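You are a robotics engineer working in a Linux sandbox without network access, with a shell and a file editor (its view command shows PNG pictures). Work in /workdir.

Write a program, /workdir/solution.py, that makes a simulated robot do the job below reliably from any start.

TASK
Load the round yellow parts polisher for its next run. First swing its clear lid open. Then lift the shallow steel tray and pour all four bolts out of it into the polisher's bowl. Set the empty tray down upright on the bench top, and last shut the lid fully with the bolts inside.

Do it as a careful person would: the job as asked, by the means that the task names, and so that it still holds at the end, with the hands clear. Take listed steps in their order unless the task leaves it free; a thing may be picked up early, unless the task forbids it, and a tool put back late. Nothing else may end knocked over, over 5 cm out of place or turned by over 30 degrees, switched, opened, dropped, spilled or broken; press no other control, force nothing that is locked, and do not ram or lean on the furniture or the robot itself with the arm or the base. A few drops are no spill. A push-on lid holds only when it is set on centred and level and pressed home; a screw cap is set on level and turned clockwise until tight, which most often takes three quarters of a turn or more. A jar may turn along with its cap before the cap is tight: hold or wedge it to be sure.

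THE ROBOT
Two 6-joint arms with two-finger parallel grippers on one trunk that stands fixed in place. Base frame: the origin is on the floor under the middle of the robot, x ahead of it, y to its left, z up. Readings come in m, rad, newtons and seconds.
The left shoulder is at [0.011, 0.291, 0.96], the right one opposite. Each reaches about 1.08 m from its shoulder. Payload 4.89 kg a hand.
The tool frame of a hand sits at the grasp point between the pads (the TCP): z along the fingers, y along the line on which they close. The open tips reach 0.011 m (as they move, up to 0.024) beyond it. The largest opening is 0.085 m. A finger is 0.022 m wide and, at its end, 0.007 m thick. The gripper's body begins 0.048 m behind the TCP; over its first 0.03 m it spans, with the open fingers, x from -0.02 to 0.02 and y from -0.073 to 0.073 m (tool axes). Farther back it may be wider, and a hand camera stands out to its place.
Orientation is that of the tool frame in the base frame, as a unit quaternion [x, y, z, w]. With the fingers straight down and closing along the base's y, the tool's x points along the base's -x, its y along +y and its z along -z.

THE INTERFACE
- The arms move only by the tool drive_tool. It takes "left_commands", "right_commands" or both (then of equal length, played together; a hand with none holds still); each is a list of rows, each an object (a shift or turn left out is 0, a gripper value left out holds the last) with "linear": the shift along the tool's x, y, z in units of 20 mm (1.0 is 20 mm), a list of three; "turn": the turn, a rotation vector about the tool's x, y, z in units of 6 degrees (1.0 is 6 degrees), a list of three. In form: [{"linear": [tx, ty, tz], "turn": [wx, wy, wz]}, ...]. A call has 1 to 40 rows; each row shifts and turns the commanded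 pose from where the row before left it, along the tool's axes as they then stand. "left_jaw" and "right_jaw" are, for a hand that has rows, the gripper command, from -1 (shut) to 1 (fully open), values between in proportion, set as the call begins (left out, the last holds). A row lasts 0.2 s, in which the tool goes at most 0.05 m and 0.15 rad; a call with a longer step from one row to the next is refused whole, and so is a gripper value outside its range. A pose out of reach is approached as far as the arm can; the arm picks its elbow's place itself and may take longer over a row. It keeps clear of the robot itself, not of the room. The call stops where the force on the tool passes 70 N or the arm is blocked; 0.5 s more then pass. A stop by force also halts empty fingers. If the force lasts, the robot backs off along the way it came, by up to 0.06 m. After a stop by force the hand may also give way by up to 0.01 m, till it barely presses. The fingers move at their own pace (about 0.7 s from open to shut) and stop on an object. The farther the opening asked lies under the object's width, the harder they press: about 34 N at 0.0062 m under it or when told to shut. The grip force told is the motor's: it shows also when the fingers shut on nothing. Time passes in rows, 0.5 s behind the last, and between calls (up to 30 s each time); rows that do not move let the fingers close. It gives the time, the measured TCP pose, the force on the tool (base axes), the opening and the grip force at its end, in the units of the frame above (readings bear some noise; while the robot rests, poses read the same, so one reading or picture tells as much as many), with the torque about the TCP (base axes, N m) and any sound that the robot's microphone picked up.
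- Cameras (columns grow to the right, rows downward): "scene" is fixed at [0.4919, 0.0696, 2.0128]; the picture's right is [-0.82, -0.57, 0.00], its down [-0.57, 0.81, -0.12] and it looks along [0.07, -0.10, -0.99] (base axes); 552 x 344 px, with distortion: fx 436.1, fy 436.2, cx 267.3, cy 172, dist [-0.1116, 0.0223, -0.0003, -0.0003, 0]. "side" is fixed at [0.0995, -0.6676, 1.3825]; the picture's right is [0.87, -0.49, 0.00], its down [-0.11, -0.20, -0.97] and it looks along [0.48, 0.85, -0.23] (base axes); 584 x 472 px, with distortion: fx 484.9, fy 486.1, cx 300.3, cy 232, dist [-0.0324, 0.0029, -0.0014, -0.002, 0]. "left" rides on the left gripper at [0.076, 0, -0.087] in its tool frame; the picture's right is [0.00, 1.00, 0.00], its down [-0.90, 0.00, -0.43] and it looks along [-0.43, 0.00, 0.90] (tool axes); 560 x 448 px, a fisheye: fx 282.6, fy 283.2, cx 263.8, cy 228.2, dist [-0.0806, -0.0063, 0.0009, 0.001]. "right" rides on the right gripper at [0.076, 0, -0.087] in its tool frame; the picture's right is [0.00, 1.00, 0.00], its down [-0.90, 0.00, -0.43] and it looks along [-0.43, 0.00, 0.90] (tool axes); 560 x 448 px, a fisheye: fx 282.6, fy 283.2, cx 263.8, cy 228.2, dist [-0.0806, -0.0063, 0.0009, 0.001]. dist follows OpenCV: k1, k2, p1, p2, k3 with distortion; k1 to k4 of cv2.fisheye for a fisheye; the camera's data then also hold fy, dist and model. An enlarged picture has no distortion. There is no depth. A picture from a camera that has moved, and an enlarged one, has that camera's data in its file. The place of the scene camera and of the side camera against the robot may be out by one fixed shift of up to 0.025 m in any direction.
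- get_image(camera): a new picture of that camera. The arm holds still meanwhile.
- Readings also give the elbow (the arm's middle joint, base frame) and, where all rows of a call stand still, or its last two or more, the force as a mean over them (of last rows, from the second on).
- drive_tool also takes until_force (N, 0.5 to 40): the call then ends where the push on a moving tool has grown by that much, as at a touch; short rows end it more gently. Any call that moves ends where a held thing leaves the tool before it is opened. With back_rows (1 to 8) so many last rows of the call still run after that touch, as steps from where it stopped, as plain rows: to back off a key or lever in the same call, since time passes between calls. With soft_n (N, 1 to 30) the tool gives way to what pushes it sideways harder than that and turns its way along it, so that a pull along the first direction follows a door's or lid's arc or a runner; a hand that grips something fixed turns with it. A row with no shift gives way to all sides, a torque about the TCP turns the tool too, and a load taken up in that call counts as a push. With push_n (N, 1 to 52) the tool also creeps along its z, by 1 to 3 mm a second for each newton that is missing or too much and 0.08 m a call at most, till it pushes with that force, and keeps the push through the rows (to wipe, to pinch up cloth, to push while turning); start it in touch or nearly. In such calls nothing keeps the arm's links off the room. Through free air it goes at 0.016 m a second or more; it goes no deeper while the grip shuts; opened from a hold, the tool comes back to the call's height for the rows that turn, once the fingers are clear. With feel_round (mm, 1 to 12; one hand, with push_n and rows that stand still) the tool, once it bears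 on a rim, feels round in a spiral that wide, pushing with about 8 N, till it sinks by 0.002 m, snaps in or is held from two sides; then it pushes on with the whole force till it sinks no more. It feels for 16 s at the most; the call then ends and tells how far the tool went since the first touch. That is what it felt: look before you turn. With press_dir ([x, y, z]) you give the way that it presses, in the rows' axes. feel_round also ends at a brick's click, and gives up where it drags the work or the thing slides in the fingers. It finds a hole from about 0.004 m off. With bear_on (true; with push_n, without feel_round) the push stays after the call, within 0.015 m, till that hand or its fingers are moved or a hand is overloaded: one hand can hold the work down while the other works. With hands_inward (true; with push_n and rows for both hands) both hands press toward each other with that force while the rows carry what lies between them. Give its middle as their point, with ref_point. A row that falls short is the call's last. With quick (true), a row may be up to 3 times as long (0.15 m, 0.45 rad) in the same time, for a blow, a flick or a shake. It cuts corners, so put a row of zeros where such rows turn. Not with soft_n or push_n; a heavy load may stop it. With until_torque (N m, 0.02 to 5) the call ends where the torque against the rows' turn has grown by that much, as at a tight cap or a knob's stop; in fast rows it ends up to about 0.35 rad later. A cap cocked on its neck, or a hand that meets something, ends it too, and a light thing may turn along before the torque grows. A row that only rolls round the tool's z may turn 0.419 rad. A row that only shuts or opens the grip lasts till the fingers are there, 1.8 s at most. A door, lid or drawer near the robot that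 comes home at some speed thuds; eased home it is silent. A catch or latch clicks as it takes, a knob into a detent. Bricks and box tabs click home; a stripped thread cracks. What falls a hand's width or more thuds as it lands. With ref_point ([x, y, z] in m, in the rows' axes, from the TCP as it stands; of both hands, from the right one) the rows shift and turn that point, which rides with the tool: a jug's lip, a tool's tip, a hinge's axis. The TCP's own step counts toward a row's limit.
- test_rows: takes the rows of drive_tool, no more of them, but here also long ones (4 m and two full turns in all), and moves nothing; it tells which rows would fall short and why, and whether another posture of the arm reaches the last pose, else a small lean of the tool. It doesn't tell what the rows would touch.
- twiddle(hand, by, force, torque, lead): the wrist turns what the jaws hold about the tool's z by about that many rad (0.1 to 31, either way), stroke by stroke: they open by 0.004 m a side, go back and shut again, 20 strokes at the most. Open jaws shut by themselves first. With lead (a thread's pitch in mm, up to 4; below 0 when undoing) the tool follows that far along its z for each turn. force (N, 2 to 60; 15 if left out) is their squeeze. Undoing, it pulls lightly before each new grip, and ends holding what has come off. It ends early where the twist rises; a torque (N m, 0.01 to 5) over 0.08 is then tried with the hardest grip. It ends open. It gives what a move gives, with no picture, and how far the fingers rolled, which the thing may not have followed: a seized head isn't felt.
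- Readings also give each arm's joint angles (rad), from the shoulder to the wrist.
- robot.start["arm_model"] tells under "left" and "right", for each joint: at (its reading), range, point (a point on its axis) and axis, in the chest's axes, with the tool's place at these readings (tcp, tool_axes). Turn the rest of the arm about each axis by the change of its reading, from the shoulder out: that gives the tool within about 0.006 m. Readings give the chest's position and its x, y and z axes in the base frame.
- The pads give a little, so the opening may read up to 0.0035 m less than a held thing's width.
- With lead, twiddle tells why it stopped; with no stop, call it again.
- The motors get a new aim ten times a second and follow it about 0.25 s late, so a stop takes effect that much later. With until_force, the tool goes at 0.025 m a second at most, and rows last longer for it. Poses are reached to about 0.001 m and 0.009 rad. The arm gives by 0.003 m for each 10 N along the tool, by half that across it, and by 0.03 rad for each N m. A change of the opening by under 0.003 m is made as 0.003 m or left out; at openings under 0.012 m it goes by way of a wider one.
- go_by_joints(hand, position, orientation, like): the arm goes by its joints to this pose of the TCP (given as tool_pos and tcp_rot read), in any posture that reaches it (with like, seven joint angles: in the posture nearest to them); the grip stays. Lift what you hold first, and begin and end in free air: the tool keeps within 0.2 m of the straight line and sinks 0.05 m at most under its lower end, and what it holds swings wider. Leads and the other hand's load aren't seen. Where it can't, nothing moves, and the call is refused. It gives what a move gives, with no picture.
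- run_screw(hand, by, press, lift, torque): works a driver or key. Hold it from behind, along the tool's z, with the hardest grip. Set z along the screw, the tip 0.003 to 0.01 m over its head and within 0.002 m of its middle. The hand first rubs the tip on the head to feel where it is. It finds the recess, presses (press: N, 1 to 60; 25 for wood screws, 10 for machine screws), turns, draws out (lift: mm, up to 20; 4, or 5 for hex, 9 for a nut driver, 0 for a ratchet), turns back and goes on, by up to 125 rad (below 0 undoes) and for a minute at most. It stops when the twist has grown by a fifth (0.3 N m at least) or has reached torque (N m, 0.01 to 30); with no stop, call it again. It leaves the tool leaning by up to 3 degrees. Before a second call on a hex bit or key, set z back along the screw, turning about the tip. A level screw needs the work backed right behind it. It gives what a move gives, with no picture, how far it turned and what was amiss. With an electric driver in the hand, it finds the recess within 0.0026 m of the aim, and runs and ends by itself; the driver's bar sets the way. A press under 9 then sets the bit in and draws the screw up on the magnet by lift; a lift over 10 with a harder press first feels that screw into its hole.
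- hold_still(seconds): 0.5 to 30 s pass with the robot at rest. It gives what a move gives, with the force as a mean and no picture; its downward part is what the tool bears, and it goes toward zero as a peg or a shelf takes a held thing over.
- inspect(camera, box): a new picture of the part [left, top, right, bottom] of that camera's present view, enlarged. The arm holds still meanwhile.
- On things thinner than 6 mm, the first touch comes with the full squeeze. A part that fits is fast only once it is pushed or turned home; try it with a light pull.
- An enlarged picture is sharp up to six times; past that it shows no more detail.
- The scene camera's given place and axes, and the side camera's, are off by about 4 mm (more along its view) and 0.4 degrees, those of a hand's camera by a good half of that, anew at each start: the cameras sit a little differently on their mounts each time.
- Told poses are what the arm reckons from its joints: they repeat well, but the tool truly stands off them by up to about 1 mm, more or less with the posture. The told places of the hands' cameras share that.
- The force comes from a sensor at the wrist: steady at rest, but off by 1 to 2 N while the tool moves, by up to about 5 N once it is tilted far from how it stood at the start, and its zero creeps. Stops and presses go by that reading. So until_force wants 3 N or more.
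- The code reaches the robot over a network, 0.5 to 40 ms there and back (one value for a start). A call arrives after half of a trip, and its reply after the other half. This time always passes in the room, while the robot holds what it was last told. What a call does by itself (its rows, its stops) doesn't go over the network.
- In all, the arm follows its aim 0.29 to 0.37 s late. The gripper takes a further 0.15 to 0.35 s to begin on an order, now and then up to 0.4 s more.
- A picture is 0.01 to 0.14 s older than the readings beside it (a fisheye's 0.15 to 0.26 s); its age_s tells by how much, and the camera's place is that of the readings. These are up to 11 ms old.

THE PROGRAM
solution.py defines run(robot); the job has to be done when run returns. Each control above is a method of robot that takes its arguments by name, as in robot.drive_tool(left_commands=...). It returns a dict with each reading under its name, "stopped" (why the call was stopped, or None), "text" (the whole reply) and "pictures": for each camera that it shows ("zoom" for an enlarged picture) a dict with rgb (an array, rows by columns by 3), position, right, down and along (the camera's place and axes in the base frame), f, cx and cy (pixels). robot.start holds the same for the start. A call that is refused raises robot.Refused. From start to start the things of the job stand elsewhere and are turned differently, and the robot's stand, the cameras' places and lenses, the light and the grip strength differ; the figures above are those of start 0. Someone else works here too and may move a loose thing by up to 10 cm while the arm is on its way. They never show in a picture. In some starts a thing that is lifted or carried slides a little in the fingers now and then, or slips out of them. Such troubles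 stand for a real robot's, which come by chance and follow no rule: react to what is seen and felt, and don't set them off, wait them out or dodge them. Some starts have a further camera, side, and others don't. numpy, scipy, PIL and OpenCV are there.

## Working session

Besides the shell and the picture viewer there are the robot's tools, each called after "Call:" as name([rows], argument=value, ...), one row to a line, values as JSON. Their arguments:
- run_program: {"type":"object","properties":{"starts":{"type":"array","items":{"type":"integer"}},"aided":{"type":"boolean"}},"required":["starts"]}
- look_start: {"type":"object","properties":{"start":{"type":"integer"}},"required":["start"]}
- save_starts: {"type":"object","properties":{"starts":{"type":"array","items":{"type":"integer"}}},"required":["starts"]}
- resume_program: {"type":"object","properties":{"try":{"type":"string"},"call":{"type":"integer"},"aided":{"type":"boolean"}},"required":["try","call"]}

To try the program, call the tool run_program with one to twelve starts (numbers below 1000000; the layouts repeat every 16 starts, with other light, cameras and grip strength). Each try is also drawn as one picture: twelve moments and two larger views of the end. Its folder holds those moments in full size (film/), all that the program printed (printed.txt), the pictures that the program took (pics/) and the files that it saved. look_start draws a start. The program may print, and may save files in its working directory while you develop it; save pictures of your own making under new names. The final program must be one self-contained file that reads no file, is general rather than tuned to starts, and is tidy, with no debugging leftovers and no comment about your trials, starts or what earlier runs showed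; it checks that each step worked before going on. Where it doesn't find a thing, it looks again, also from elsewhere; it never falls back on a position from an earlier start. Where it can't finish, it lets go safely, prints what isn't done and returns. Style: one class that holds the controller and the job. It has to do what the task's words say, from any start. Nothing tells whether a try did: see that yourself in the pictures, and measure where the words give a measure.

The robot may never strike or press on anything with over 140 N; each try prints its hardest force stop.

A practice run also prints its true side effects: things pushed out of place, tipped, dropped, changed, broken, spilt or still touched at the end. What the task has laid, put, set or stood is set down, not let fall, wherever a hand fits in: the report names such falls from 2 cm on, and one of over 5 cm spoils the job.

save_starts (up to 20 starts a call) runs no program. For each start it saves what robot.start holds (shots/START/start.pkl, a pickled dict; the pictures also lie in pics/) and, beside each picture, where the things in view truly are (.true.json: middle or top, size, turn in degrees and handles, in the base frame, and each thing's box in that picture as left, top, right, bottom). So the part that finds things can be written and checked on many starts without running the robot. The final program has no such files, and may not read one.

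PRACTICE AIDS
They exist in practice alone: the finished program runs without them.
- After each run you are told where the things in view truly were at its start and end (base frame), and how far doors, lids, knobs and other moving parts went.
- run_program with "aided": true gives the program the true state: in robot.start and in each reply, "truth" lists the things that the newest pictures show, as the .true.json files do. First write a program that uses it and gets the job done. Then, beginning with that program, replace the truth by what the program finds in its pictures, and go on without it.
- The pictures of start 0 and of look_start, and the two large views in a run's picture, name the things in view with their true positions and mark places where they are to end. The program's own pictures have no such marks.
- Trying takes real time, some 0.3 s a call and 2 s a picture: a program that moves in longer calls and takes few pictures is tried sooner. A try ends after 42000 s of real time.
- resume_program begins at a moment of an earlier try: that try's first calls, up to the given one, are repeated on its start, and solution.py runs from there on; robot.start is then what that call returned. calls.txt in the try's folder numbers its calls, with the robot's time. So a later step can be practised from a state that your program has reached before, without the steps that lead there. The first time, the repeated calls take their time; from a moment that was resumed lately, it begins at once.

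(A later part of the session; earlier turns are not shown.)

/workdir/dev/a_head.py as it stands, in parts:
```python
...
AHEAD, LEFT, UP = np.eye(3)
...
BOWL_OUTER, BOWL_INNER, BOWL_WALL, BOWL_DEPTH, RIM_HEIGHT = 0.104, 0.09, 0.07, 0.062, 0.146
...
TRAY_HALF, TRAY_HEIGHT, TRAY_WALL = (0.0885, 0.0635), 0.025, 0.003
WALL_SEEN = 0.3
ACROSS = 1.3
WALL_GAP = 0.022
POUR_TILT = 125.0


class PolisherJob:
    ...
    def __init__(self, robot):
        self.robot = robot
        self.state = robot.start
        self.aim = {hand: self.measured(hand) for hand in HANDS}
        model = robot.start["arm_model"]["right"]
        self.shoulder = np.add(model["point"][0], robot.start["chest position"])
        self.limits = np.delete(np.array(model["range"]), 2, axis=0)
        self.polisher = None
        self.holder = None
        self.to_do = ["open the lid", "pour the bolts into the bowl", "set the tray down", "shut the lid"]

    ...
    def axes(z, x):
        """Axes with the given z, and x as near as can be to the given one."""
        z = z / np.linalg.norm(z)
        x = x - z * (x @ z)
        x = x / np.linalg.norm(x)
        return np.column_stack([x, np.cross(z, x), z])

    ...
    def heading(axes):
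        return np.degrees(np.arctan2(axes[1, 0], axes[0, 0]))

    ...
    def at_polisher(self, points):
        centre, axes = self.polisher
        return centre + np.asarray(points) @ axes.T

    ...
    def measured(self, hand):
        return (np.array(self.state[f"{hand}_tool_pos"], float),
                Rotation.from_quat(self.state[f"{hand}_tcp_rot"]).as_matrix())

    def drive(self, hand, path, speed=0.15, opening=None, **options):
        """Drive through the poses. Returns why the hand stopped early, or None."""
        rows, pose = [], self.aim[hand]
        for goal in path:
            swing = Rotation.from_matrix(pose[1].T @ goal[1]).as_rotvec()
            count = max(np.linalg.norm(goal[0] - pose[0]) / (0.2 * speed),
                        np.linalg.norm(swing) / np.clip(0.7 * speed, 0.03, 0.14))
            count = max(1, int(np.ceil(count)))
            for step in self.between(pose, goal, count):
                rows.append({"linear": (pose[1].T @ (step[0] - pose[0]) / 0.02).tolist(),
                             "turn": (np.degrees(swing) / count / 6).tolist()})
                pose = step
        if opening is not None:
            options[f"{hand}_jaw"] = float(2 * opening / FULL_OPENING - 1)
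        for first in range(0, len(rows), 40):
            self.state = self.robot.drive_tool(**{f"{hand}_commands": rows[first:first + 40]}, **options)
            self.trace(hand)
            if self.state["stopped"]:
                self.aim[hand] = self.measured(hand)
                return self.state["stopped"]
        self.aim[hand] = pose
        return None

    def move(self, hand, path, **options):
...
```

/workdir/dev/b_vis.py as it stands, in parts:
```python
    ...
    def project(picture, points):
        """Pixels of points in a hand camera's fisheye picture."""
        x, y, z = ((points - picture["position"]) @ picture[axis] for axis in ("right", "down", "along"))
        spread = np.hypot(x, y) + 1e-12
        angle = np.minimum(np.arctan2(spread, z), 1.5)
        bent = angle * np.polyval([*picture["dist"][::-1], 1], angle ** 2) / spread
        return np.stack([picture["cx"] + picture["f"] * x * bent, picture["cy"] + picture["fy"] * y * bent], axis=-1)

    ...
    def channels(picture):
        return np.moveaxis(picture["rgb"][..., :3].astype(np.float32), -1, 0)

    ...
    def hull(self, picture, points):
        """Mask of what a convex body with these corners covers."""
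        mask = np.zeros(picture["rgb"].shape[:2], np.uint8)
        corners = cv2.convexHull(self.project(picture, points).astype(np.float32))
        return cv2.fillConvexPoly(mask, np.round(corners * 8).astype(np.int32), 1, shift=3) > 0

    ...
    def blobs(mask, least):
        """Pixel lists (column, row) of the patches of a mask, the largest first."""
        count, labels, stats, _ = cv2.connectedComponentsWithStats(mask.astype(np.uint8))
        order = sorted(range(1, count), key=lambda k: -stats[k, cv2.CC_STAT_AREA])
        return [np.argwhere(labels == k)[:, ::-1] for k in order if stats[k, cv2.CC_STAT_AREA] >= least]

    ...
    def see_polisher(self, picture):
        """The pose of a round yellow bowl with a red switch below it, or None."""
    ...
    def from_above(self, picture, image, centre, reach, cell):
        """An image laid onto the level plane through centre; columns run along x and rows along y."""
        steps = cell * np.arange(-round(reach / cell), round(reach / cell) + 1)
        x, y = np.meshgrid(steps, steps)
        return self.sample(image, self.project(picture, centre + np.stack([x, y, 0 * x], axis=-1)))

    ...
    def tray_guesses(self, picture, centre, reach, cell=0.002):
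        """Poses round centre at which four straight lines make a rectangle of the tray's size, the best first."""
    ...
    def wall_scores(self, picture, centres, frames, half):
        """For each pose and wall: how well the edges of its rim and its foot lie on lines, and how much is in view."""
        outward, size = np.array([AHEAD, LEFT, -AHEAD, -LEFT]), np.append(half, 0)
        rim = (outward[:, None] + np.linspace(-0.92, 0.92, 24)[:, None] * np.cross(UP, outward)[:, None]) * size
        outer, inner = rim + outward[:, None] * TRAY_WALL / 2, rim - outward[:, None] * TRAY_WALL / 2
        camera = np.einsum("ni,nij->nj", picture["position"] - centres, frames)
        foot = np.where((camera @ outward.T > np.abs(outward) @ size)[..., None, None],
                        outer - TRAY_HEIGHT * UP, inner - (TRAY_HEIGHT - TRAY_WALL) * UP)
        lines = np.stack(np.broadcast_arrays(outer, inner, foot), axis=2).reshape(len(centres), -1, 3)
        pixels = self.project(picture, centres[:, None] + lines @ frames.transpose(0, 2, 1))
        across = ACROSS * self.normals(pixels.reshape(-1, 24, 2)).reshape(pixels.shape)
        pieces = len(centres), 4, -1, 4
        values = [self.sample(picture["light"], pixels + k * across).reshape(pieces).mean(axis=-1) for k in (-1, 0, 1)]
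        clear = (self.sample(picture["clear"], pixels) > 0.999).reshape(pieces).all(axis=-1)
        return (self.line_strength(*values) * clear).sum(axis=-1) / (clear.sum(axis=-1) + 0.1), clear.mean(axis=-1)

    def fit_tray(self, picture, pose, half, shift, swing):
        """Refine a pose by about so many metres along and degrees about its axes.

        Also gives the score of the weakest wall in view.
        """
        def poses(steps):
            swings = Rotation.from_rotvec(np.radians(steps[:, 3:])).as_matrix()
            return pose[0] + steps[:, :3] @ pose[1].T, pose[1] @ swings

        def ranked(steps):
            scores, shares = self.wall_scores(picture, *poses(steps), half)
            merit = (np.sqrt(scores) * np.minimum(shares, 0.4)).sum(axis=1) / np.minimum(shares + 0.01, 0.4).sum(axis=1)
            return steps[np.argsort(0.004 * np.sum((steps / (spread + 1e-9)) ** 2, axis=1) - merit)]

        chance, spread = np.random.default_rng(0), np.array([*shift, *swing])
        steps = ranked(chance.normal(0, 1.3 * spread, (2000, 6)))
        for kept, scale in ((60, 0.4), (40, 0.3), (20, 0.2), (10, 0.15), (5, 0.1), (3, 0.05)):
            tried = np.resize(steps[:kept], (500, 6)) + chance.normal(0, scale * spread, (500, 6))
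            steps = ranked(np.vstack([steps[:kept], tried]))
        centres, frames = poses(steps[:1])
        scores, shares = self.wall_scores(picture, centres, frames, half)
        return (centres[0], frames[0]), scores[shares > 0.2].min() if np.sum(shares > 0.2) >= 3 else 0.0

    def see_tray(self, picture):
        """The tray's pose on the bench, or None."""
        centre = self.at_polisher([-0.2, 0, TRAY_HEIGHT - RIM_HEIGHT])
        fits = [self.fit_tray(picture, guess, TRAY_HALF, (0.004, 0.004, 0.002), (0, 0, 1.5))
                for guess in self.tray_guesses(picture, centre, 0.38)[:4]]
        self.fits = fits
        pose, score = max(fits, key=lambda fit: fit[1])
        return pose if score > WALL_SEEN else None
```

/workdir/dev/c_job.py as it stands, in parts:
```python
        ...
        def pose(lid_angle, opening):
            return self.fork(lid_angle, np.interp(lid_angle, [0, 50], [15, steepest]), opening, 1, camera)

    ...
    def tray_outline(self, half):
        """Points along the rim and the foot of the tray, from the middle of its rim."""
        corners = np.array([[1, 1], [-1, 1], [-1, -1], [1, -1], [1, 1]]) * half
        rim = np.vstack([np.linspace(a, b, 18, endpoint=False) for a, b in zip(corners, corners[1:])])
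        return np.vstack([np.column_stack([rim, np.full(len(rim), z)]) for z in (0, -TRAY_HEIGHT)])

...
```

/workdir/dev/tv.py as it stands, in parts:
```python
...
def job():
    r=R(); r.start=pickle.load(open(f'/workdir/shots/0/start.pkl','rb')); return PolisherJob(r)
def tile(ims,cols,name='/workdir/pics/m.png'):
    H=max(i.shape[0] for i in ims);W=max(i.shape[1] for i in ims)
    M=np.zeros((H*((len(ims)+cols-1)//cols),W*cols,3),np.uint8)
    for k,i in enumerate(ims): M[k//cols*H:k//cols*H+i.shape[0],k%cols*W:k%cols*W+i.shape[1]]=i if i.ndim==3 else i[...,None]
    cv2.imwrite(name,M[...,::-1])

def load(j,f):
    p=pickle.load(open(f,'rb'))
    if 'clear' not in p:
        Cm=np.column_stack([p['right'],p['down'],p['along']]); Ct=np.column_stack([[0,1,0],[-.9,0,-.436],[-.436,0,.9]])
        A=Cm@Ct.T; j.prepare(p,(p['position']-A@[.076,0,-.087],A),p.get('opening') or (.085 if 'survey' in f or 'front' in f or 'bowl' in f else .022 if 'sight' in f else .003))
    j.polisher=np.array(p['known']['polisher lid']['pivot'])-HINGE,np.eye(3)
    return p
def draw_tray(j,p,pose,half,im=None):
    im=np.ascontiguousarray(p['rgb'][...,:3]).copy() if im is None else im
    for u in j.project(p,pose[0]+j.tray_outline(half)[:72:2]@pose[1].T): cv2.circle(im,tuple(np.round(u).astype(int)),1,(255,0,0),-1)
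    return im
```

```bash
cd /workdir/dev && cp a_head.py old_a.py && cp c_job.py old_c.py && cp b_vis.py old_b.py && python3 - <<'E'
h=open('a_head.py').read()
h=h.replace('WALL_SEEN = 0.3\nACROSS = 1.3\n','')
h=h.replace('''WALL_GAP = 0.022
POUR_TILT = 125.0
''','''WALL_GAP, GRIP_DEPTH = 0.022, 0.021
POUR_TILT = 125.0
BOLTS, BOLT_LENGTH, BOLT_WIDTH = 4, 0.039, 0.006
''')
h=h.replace('''        self.holder = None
''','''        self.clutter, self.bench_edges = np.empty((0, 3)), []
''')
h=h.replace('''            if self.state["stopped"]:
                self.aim[hand] = self.measured(hand)
                return self.state["stopped"]
        self.aim[hand] = pose
        return None
''','''            stopped = self.state["stopped"]
            if stopped:
                break
        if not stopped and np.linalg.norm(self.measured(hand)[0] - pose[0]) > 0.01:
            stopped = "it fell short"
        self.aim[hand] = self.measured(hand) if stopped else pose
        return stopped or None
''')
open('a_head.py','w').write(h)

s=open('b_vis.py').read()
s=s.replace('ACROSS *','1.3 *')
a=s.index('    def fit_tray(')
s=s[:a]+'''    def fit_tray(self, picture, pose, half, shift, swing):
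        """Refine a pose by about so many metres along and degrees about its axes.

        Returns the pose, its merit and whether at least three walls are clearly seen there.
        """
        def poses(steps):
            swings = Rotation.from_rotvec(np.radians(steps[:, 3:])).as_matrix()
            return pose[0] + steps[:, :3] @ pose[1].T, pose[1] @ swings

        def merits(steps):
            scores, shares = self.wall_scores(picture, *poses(steps), half)
            weights = np.minimum(shares, 0.4)
            return (np.sqrt(scores) * weights).sum(axis=1) / (weights.sum(axis=1) + 0.04) \\
                - 0.004 * np.sum((steps / (spread + 1e-9)) ** 2, axis=1)

        chance, spread = np.random.default_rng(0), np.array([*shift, *swing])
        steps = chance.normal(0, 1.3 * spread, (2000, 6))
        for kept, scale in ((60, 0.4), (40, 0.3), (20, 0.2), (10, 0.15), (5, 0.1), (3, 0.05)):
            best = steps[np.argsort(-merits(steps))[:kept]]
            steps = np.vstack([best, np.resize(best, (500, 6)) + chance.normal(0, scale * spread, (500, 6))])
        best = steps[[np.argmax(merits(steps))]]
        centres, frames = poses(best)
        scores, shares = self.wall_scores(picture, centres, frames, half)
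        self.info = scores[0].round(2), shares[0].round(1)
        in_view = scores[shares > 0.2]
        return (centres[0], frames[0]), merits(best)[0], len(in_view) >= 3 and in_view.min() > 0.25

    def see_tray(self, picture, centre, reach, expected=()):
        """The pose of the tray standing on the bench within reach of centre, or None."""
        fits = [self.fit_tray(picture, guess, TRAY_HALF, (0.004, 0.004, 0.002), (0, 0, 1.5))
                for guess in [*expected, *self.tray_guesses(picture, centre, reach)[:3]]]
        self.fits = fits
        return max((fit for fit in fits if fit[2]), key=lambda fit: fit[1], default=[None])[0]

    def see_bench(self, picture, tray):
        """Note the bench's edges, as outward direction and distance, and the things that lie round the tray."""
        cell, middle = 0.002, 150
        centre = np.append(tray[0][:2], self.bench_height)
        free = picture["clear"] * ~self.hull(picture, tray[0] + 1.1 * self.tray_outline(TRAY_HALF) @ tray[1].T)
        blue, light, free = (self.from_above(picture, image, centre, cell * middle, cell)
                             for image in (np.log(self.channels(picture)[2] + 20), picture["light"], free))
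        steps = cell * np.arange(-middle, middle + 1)
        points = centre + np.stack(np.broadcast_arrays(steps, steps[:, None], 0.0), axis=-1)
        free = (free > 0.999) & (np.linalg.norm((points - self.polisher[0])[..., :2], axis=-1) > 0.13)
        self.bench_edges = []
        for outward, turns in ((-AHEAD, 0), (-LEFT, 1), (LEFT, 3)):
            view, usable = (np.rot90(image, turns) for image in (blue, free))
            usable = usable[:, 4:] & usable[:, :-4]
            share = np.sum((view[:, 4:] - view[:, :-4] > 0.15) & usable, axis=0) / (usable.sum(axis=0) + 40)
            share = np.convolve(share, np.ones(3) / 3, "same")[:middle - 15]
            if share.max() > 0.45:
                self.bench_edges.append((outward, outward @ centre + cell * (middle - 2 - share.argmax())))
        for outward, distance in self.bench_edges:
            free &= points @ outward < distance - 0.015
        levels = np.clip((light - 3) * 96, 0, 255).astype(np.uint8)
        darker = cv2.medianBlur(levels, 31).astype(int) - levels > 30
        self.clutter = points[cv2.morphologyEx((darker & free).astype(np.uint8), cv2.MORPH_OPEN, np.ones((3, 3))) > 0]

    def bolts_left(self, picture, pose, half):
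        """Whether the tray's smooth floor shows the fine detail of a bolt."""
        floor = self.tray_outline(np.subtract(half, TRAY_WALL)) * [1, 1, 0] + (0.005 - TRAY_HEIGHT) * UP
        inside = self.hull(picture, pose[0] + floor @ pose[1].T) & (cv2.erode(picture["clear"], np.ones((9, 9))) > 0)
        self.info = np.sum(inside & (cv2.cornerMinEigenVal(picture["light"], 5) > 0.06 ** 2))
        return np.sum(inside & (cv2.cornerMinEigenVal(picture["light"], 5) > 0.06 ** 2)) > 70

    def count_bolts(self, picture, cell=0.001):
        """Count the grey bars on the bowl's green floor."""
        red, green, blue = self.channels(picture)
        colour = (2 * green - red - blue) / (red + green + blue + 20)
        colour = self.from_above(picture, colour, self.at_polisher([0, 0, 0.004 - BOWL_DEPTH]), 0.11, cell)
        rows, columns = np.indices(colour.shape) - len(colour) // 2
        radius = cell * np.hypot(rows, columns)
        grey = colour < (np.median(colour[radius < 0.07]) + np.percentile(colour[radius < 0.02], 10)) / 2
        hub = max(self.blobs(cv2.erode((grey & (radius < 0.025)).astype(np.uint8), np.ones((9, 9))), 1),
                  key=len, default=np.full((1, 2), len(colour) // 2)).mean(axis=0) - len(colour) // 2
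        radius = cell * np.hypot(rows - hub[1], columns - hub[0])
        grey = (grey & (0.014 < radius) & (radius < BOWL_INNER + 0.003)).astype(np.float32)
        self.grey = grey.copy(); self.covers = []
        reach, half_width = BOLT_LENGTH / cell / 2, BOLT_WIDTH / cell / 2
        y, x = np.mgrid[-22:23, -22:23]
        frames = [(abs(x * np.cos(a) + y * np.sin(a)), abs(y * np.cos(a) - x * np.sin(a)))
                  for a in np.linspace(0, np.pi, 24, endpoint=False)]
        bars = [((along < reach - 1) & (across < half_width - 0.7)).astype(np.float32) for along, across in frames]
        for count in range(2 * BOLTS):
            covers = np.array([cv2.filter2D(grey, -1, bar / bar.sum(), borderType=cv2.BORDER_CONSTANT) for bar in bars])
            which, row, column = np.unravel_index(covers.argmax(), covers.shape)
            self.covers.append(round(float(covers.max()), 2))
            if covers.max() < 0.4:
                break
            spot = np.zeros_like(grey)
            spot[row, column] = 1
            grey[cv2.dilate(spot, cv2.dilate(bars[which], np.ones((3, 3))).astype(np.uint8)) > 0] = 0
        return count

'''
open('b_vis.py','w').write(s)
E
cat > t_bowl2.py <<'E'
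exec(open('/workdir/dev/tv.py').read())
j=job(); ims=[]
for f in sorted(glob.glob(sys.argv[1])):
    p=load(j,f); print(f[-24:],j.count_bolts(p),j.covers); ims.append((j.grey*255).astype(np.uint8))
tile(ims,8)
E
cat > t_bench2.py <<'E'
exec(open('/workdir/dev/tv.py').read())
j=job(); ims=[]
for f in sorted(glob.glob(sys.argv[1])):
    p=load(j,f); r=j.see_tray(p,j.at_polisher([-.2,0,TRAY_HEIGHT-RIM_HEIGHT]),.38)
    if r is None: print(f,'none',[(round(x[1],2),x[2]) for x in j.fits]); continue
    j.see_bench(p,r); q=j.see_polisher(p)
    print(f[-24:],[(o[:2].tolist(),round(float(d-o@j.polisher[0]),3)) for o,d in j.bench_edges],len(j.clutter),None if q is None else ((q[0]-j.polisher[0])*1000,round(j.heading(q[1]),1),np.round(j.info[0],2)))
    im=draw_tray(j,p,r,TRAY_HALF)
    for u in j.project(p,j.clutter): cv2.circle(im,tuple(np.round(u).astype(int)),0,(0,255,0),-1)
    ims.append(im[:300])
tile(ims[:6],3)
E
python3 t_bowl2.py '/workdir/runs/006_start*/*bowl.pkl'; python3 t_bench2.py '/workdir/runs/006_start*/*survey.pkl'
```

```text
s/006_start0/14_bowl.pkl 4 [0.99, 0.99, 0.94, 0.55, 0.37]
s/006_start2/14_bowl.pkl 4 [0.99, 0.95, 0.92, 0.53, 0.09]
s/006_start3/14_bowl.pkl 4 [1.0, 0.99, 0.99, 0.97, 0.27]
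s/006_start4/14_bowl.pkl 4 [0.99, 0.98, 0.96, 0.72, 0.12]
s/006_start5/14_bowl.pkl 4 [0.99, 0.97, 0.92, 0.66, 0.22]
s/006_start6/14_bowl.pkl 4 [1.0, 0.99, 0.99, 0.93, 0.16]
006_start0/03_survey.pkl [([-1.0, -0.0], 0.493), ([-0.0, -1.0], 0.231)] 629 (array([ 1.4, -0.7,  0.5]), np.float64(-0.1), np.float64(1.0))
006_start0/13_survey.pkl [([-1.0, -0.0], 0.486), ([-0.0, -1.0], 0.228)] 603 (array([ 6.5, -0.9, -6.4]), np.float64(-0.1), np.float64(0.96))
006_start2/03_survey.pkl [] 1089 (array([-0.6, -0.6,  0.6]), np.float64(0.6), np.float64(1.0))
006_start2/13_survey.pkl [] 1176 (array([-0.7, -0.8,  0.6]), np.float64(-0.0), np.float64(1.0))
006_start3/03_survey.pkl [([-1.0, -0.0], 0.53), ([-0.0, -1.0], 0.233)] 227 (array([-0.5, -2.7,  1.6]), np.float64(0.1), np.float64(1.0))
006_start3/13_survey.pkl [([-1.0, -0.0], 0.529), ([-0.0, -1.0], 0.231)] 244 (array([-0.5, -2.1, -4.4]), np.float64(-0.2), np.float64(1.0))
006_start4/03_survey.pkl [([-1.0, -0.0], 0.488), ([-0.0, -1.0], 0.23)] 593 (array([ 6.6, -2.6, -2.5]), np.float64(-0.4), np.float64(0.97))
006_start4/13_survey.pkl [([-1.0, -0.0], 0.492), ([-0.0, -1.0], 0.228)] 528 (array([ 2.8,  0.2, -3.9]), np.float64(-0.0), np.float64(1.0))
006_start5/03_survey.pkl [([-1.0, -0.0], 0.367), ([-0.0, -1.0], 0.228)] 552 (array([ 2.3, -1.5, -3. ]), np.float64(-0.7), np.float64(1.0))
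006_start5/13_survey.pkl [([-1.0, -0.0], 0.493), ([-0.0, -1.0], 0.229)] 633 (array([-0.8,  1.3, -3.3]), np.float64(-0.3), np.float64(1.0))
006_start6/03_survey.pkl [([-1.0, -0.0], 0.527), ([-0.0, -1.0], 0.23)] 370 (array([ 3.5, -0.3,  0.5]), np.float64(-0.5), np.float64(1.0))
006_start6/13_survey.pkl [([-1.0, -0.0], 0.524), ([-0.0, -1.0], 0.229)] 386 (array([ 4.1,  1.2, -1.9]), np.float64(0.3), np.float64(1.0))
```

```bash
cd /workdir/dev && python3 - <<'E'
s=open('b_vis.py').read()
s=s.replace('''            if share.max() > 0.45:
''','''            self.dbg.append(share)
            if share.max() > 0.45:
''').replace("        self.bench_edges = []\n","        self.bench_edges = []; self.dbg=[]; self.dbgim=(blue,free)\n")
open('b_vis.py','w').write(s)
E
cat > e9.py <<'E'
exec(open('/workdir/dev/tv.py').read())
j=job(); ims=[]
for f in ['/workdir/runs/006_start2/03_survey.pkl','/workdir/runs/006_start0/03_survey.pkl']:
    p=load(j,f); r=j.see_tray(p,j.at_polisher([-.2,0,TRAY_HEIGHT-RIM_HEIGHT]),.38); j.see_bench(p,r)
    for d in j.dbg: print((d*100).astype(int)[20:])
E
python3 e9.py
```

```text
[ 4  5  5  6  6  8  8  8  6  6  6  6  5  5  5  5  5  7  7  6  7 12 22 29 29 22 15 14 15 14 13 10  9  8  7  6  7  9 11 12 13 15 16 16 13 11  9  8  8  9 11 12 10  8  7  8 11 13 13 14 15 15 15 13 11  9
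  8  7  7  6  8  9  8 10 18 27 36 40 30 16  2  1  1  2  3  2  1  0  1  2  3  2  2  2  3  2  1  1  1  1  1  2  2  3  4  4  3  1  1  2  3  3  4  4  3]
[ 5  5  6  8  8  8  7  7  8  8  8  6  6  7  7  7  5  6  6  6  5  4  4  3  4  4  5  5  5  3  2  3  8 16 19 16  9  4  2  3  3  4  5  5  5  4  4  4  4  5  6  8  9  6  4  4  6  5  4  3  3  3  3  5  7  8
  5  3  1  2  3  5  6  6  5  3  3  2  3  4  6  7  7  7  6  5  3  6 15 26 34 35 36 26 16  4  2  2  4  5  6  5  4  4  4  4  5  4  4  4  3  3  1  1  1]
[ 2  3  5  5  5  4  5  6  7  7  6  6  6  6  4  2  1  1  2  3  3  3  2  2  2  1  1  0  1  5  6  5  1  0  1  1  1  1  0  1  1  2  1  1  1  1  1  2  2  1  1  1  1  2  3  4  3  3  4  4  5  4  3  3  2  2
  2  2  2  1  2  2  2  1  1  1  0  0  1  2  4  4  3  2  2  3  4  4  5  5  6  9 11 12 11 10  8  6  6  6  7  9 12 12 10  5  2  2  3  3  3  3  5  8 11]
[ 0  3 26 51 73 77 77 66 42 17  5 10 16 17 14  9  6  7  7  7  5  4  5  5  5  4  4  5  7  9 11 12 14 14 13 13 12 12 10  9  8  8  9 11 13 16 16 15 14 14 15 14 11  8  6  5  6  6  7  7  8  8  7  5 10 29
 50 66 69 49 26  3  0  0  0  0  0  0  0  1  0  0  0  1  1  0  0  0  0  0  0  0  0  1  2  2  1  0  1  1  2  2  2  1  0  0  0  0  1  1  1  1  1  2  2]
[ 2  1  1  2  3  6  8  8  6  5  5  5  3  2  1  1  3  4  5  5  5  2  1  1  1  2  3  4  4  3  2  1  1  2  2  4  4  4  5  6  6  8 18 35 50 57 57 45 26  9  2  1  1  1  2  2  2  2  2  2  1  1  1  1  1  1
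  1  0  0  0  0  0  0  1  1  1  1  1  2  2  2  2  2  1  1  1  1  2  2  2  1  1  1  1  1  1  1  1  1  2  3  3  1  0  0  0  0  0  0  0  0  0  1  1  1]
[1 2 2 3 2 2 1 1 2 2 3 3 3 3 4 4 4 4 4 4 4 4 4 4 3 2 1 1 0 1 1 1 0 1 1 1 1 1 1 0 1 1 1 1 1 0 0 0 1 1 1 1 3 4 4 4 5 5 5 4 4 4 4 4 4 4 3 2 0 0 0 0 0 0 1 1 1 0 0 0 0 0 1 1 2 1 0 0 0 0 0 1 2 2 2 2 2 2 2
 2 2 2 2 2 2 2 1 1 1 0 0 0 1 2 1]
```

```bash
cd /workdir/dev && python3 - <<'E'
s=open('b_vis.py').read()
a=s.index('    def see_bench('); b=s.index('        for outward, distance in self.bench_edges:')
s=s[:a]+'''    def see_bench(self, picture, tray):
        """Note the bench's edges, as outward direction and distance, and the things that lie round the tray."""
        cell, middle = 0.002, 120
        centre = np.append(tray[0][:2], self.bench_height)
        red, _, blue = np.log(self.channels(picture) + 20)
        free = picture["clear"] * ~self.hull(picture, tray[0] + 1.1 * self.tray_outline(TRAY_HALF) @ tray[1].T)
        light, tint, free = (self.from_above(picture, image, centre, cell * middle, cell)
                             for image in (picture["light"], blue - red, free))
        steps = cell * np.arange(-middle, middle + 1)
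        points = centre + np.stack(np.broadcast_arrays(steps, steps[:, None], 0.0), axis=-1)
        free = (free > 0.999) & (np.linalg.norm((points - self.polisher[0])[..., :2], axis=-1) > 0.13)
        self.bench_edges = []; self.dbg = []
        for outward, turns in ((AHEAD, 0), (LEFT, 1), (-AHEAD, 2), (-LEFT, 3)):
            view = cv2.blur(np.rot90(np.dstack([light, 2 * tint, free.astype(np.float32)]), turns)[:, middle + 10:], (1, 9))
            usable = np.minimum(view[:, 4:, 2], view[:, :-4, 2]) > 0.999
            step = np.linalg.norm(view[:, 4:, :2] - view[:, :-4, :2], axis=-1) > 0.16
            self.dbg.append(np.sum(step & usable, axis=0) / (usable.sum(axis=0) + 30))
            lines = np.flatnonzero(np.sum(step & usable, axis=0) > 0.5 * (usable.sum(axis=0) + 30))
            if len(lines):
                self.bench_edges.append((outward, outward @ centre + cell * (lines[0] + 13)))
'''+s[b:]
open('b_vis.py','w').write(s)
t=open('t_bench2.py').read()
t=t.replace("len(j.clutter),None","len(j.clutter),[round(float(d.max()),2) for d in j.dbg]) #")
open('t_bench2.py','w').write(t)
E
python3 t_bench2.py '/workdir/runs/006_start*/*survey.pkl'
```

```text
006_start0/03_survey.pkl [([-1.0, -0.0], 0.367), ([-0.0, -1.0], 0.229)] 307 [0.17, 0.27, 0.75, 0.64]
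006_start0/13_survey.pkl [([-1.0, -0.0], 0.362), ([-0.0, -1.0], 0.228)] 301 [0.18, 0.28, 0.76, 0.65]
006_start2/03_survey.pkl [([-1.0, -0.0], 0.377)] 115 [0.4, 0.33, 0.59, 0.34]
006_start2/13_survey.pkl [([-1.0, -0.0], 0.375)] 118 [0.42, 0.27, 0.59, 0.33]
006_start3/03_survey.pkl [([-1.0, -0.0], 0.37), ([-0.0, -1.0], 0.233)] 0 [0.22, 0.21, 0.73, 0.6]
006_start3/13_survey.pkl [([-1.0, -0.0], 0.369), ([-0.0, -1.0], 0.231)] 0 [0.22, 0.23, 0.73, 0.59]
006_start4/03_survey.pkl [([-1.0, -0.0], 0.366), ([-0.0, -1.0], 0.23)] 105 [0.3, 0.22, 0.82, 0.61]
006_start4/13_survey.pkl [([-1.0, -0.0], 0.368), ([-0.0, -1.0], 0.228)] 113 [0.28, 0.22, 0.79, 0.61]
006_start5/03_survey.pkl [([-1.0, -0.0], 0.367)] 236 [0.0, 0.5, 0.89, 0.22]
006_start5/13_survey.pkl [([-1.0, -0.0], 0.371)] 213 [0.0, 0.45, 0.89, 0.22]
006_start6/03_survey.pkl [([-1.0, -0.0], 0.367), ([-0.0, -1.0], 0.228)] 0 [0.36, 0.26, 0.63, 0.59]
006_start6/13_survey.pkl [([-1.0, -0.0], 0.366), ([-0.0, -1.0], 0.227)] 0 [0.37, 0.19, 0.63, 0.59]
```

```bash
cd /workdir/dev && python3 - <<'E'
s=open('b_vis.py').read()
a=s.index('    def see_bench('); b=s.index('    def bolts_left(')
s=s[:a]+'''    def see_clutter(self, picture, tray, reach=0.24, cell=0.002):
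        """Points on the bench round the tray at which something darker lies."""
        centre = np.append(tray[0][:2], self.bench_height)
        free = picture["clear"] * ~self.hull(picture, tray[0] + 1.1 * self.tray_outline(TRAY_HALF) @ tray[1].T)
        light, free = (self.from_above(picture, image, centre, reach, cell) for image in (picture["light"], free))
        levels = np.clip((light - 3) * 96, 0, 255).astype(np.uint8)
        darker = (cv2.medianBlur(levels, 31).astype(int) - levels > 30) & (free > 0.999)
        rows, columns = np.nonzero(cv2.morphologyEx(darker.astype(np.uint8), cv2.MORPH_OPEN, np.ones((4, 4))))
        points = centre + np.column_stack([cell * columns - reach, cell * rows - reach, 0 * rows])
        return points[np.linalg.norm((points - self.polisher[0])[:, :2], axis=1) > 0.135]

'''+s[b:]
open('b_vis.py','w').write(s)
h=open('a_head.py').read()
h=h.replace("self.clutter, self.bench_edges = np.empty((0, 3)), []","self.clutter = np.empty((0, 3))")
open('a_head.py','w').write(h)
E
cat > t_bench2.py <<'E'
exec(open('/workdir/dev/tv.py').read())
j=job(); ims=[]
for f in sorted(glob.glob(sys.argv[1])):
    p=load(j,f); r=j.see_tray(p,j.at_polisher([-.2,0,TRAY_HEIGHT-RIM_HEIGHT]),.38)
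    if r is None: print(f,'none',[(round(x[1],2),x[2]) for x in j.fits]); continue
    c=j.see_clutter(p,r)
    im=draw_tray(j,p,r,TRAY_HALF)
    for u in j.project(p,c): cv2.circle(im,tuple(np.round(u).astype(int)),0,(0,255,0),-1)
    ims.append(im[:260,60:500])
tile(ims,3)
E
python3 t_bench2.py '/workdir/runs/006_start*/03_survey.pkl'
```

```text
(no output)
```

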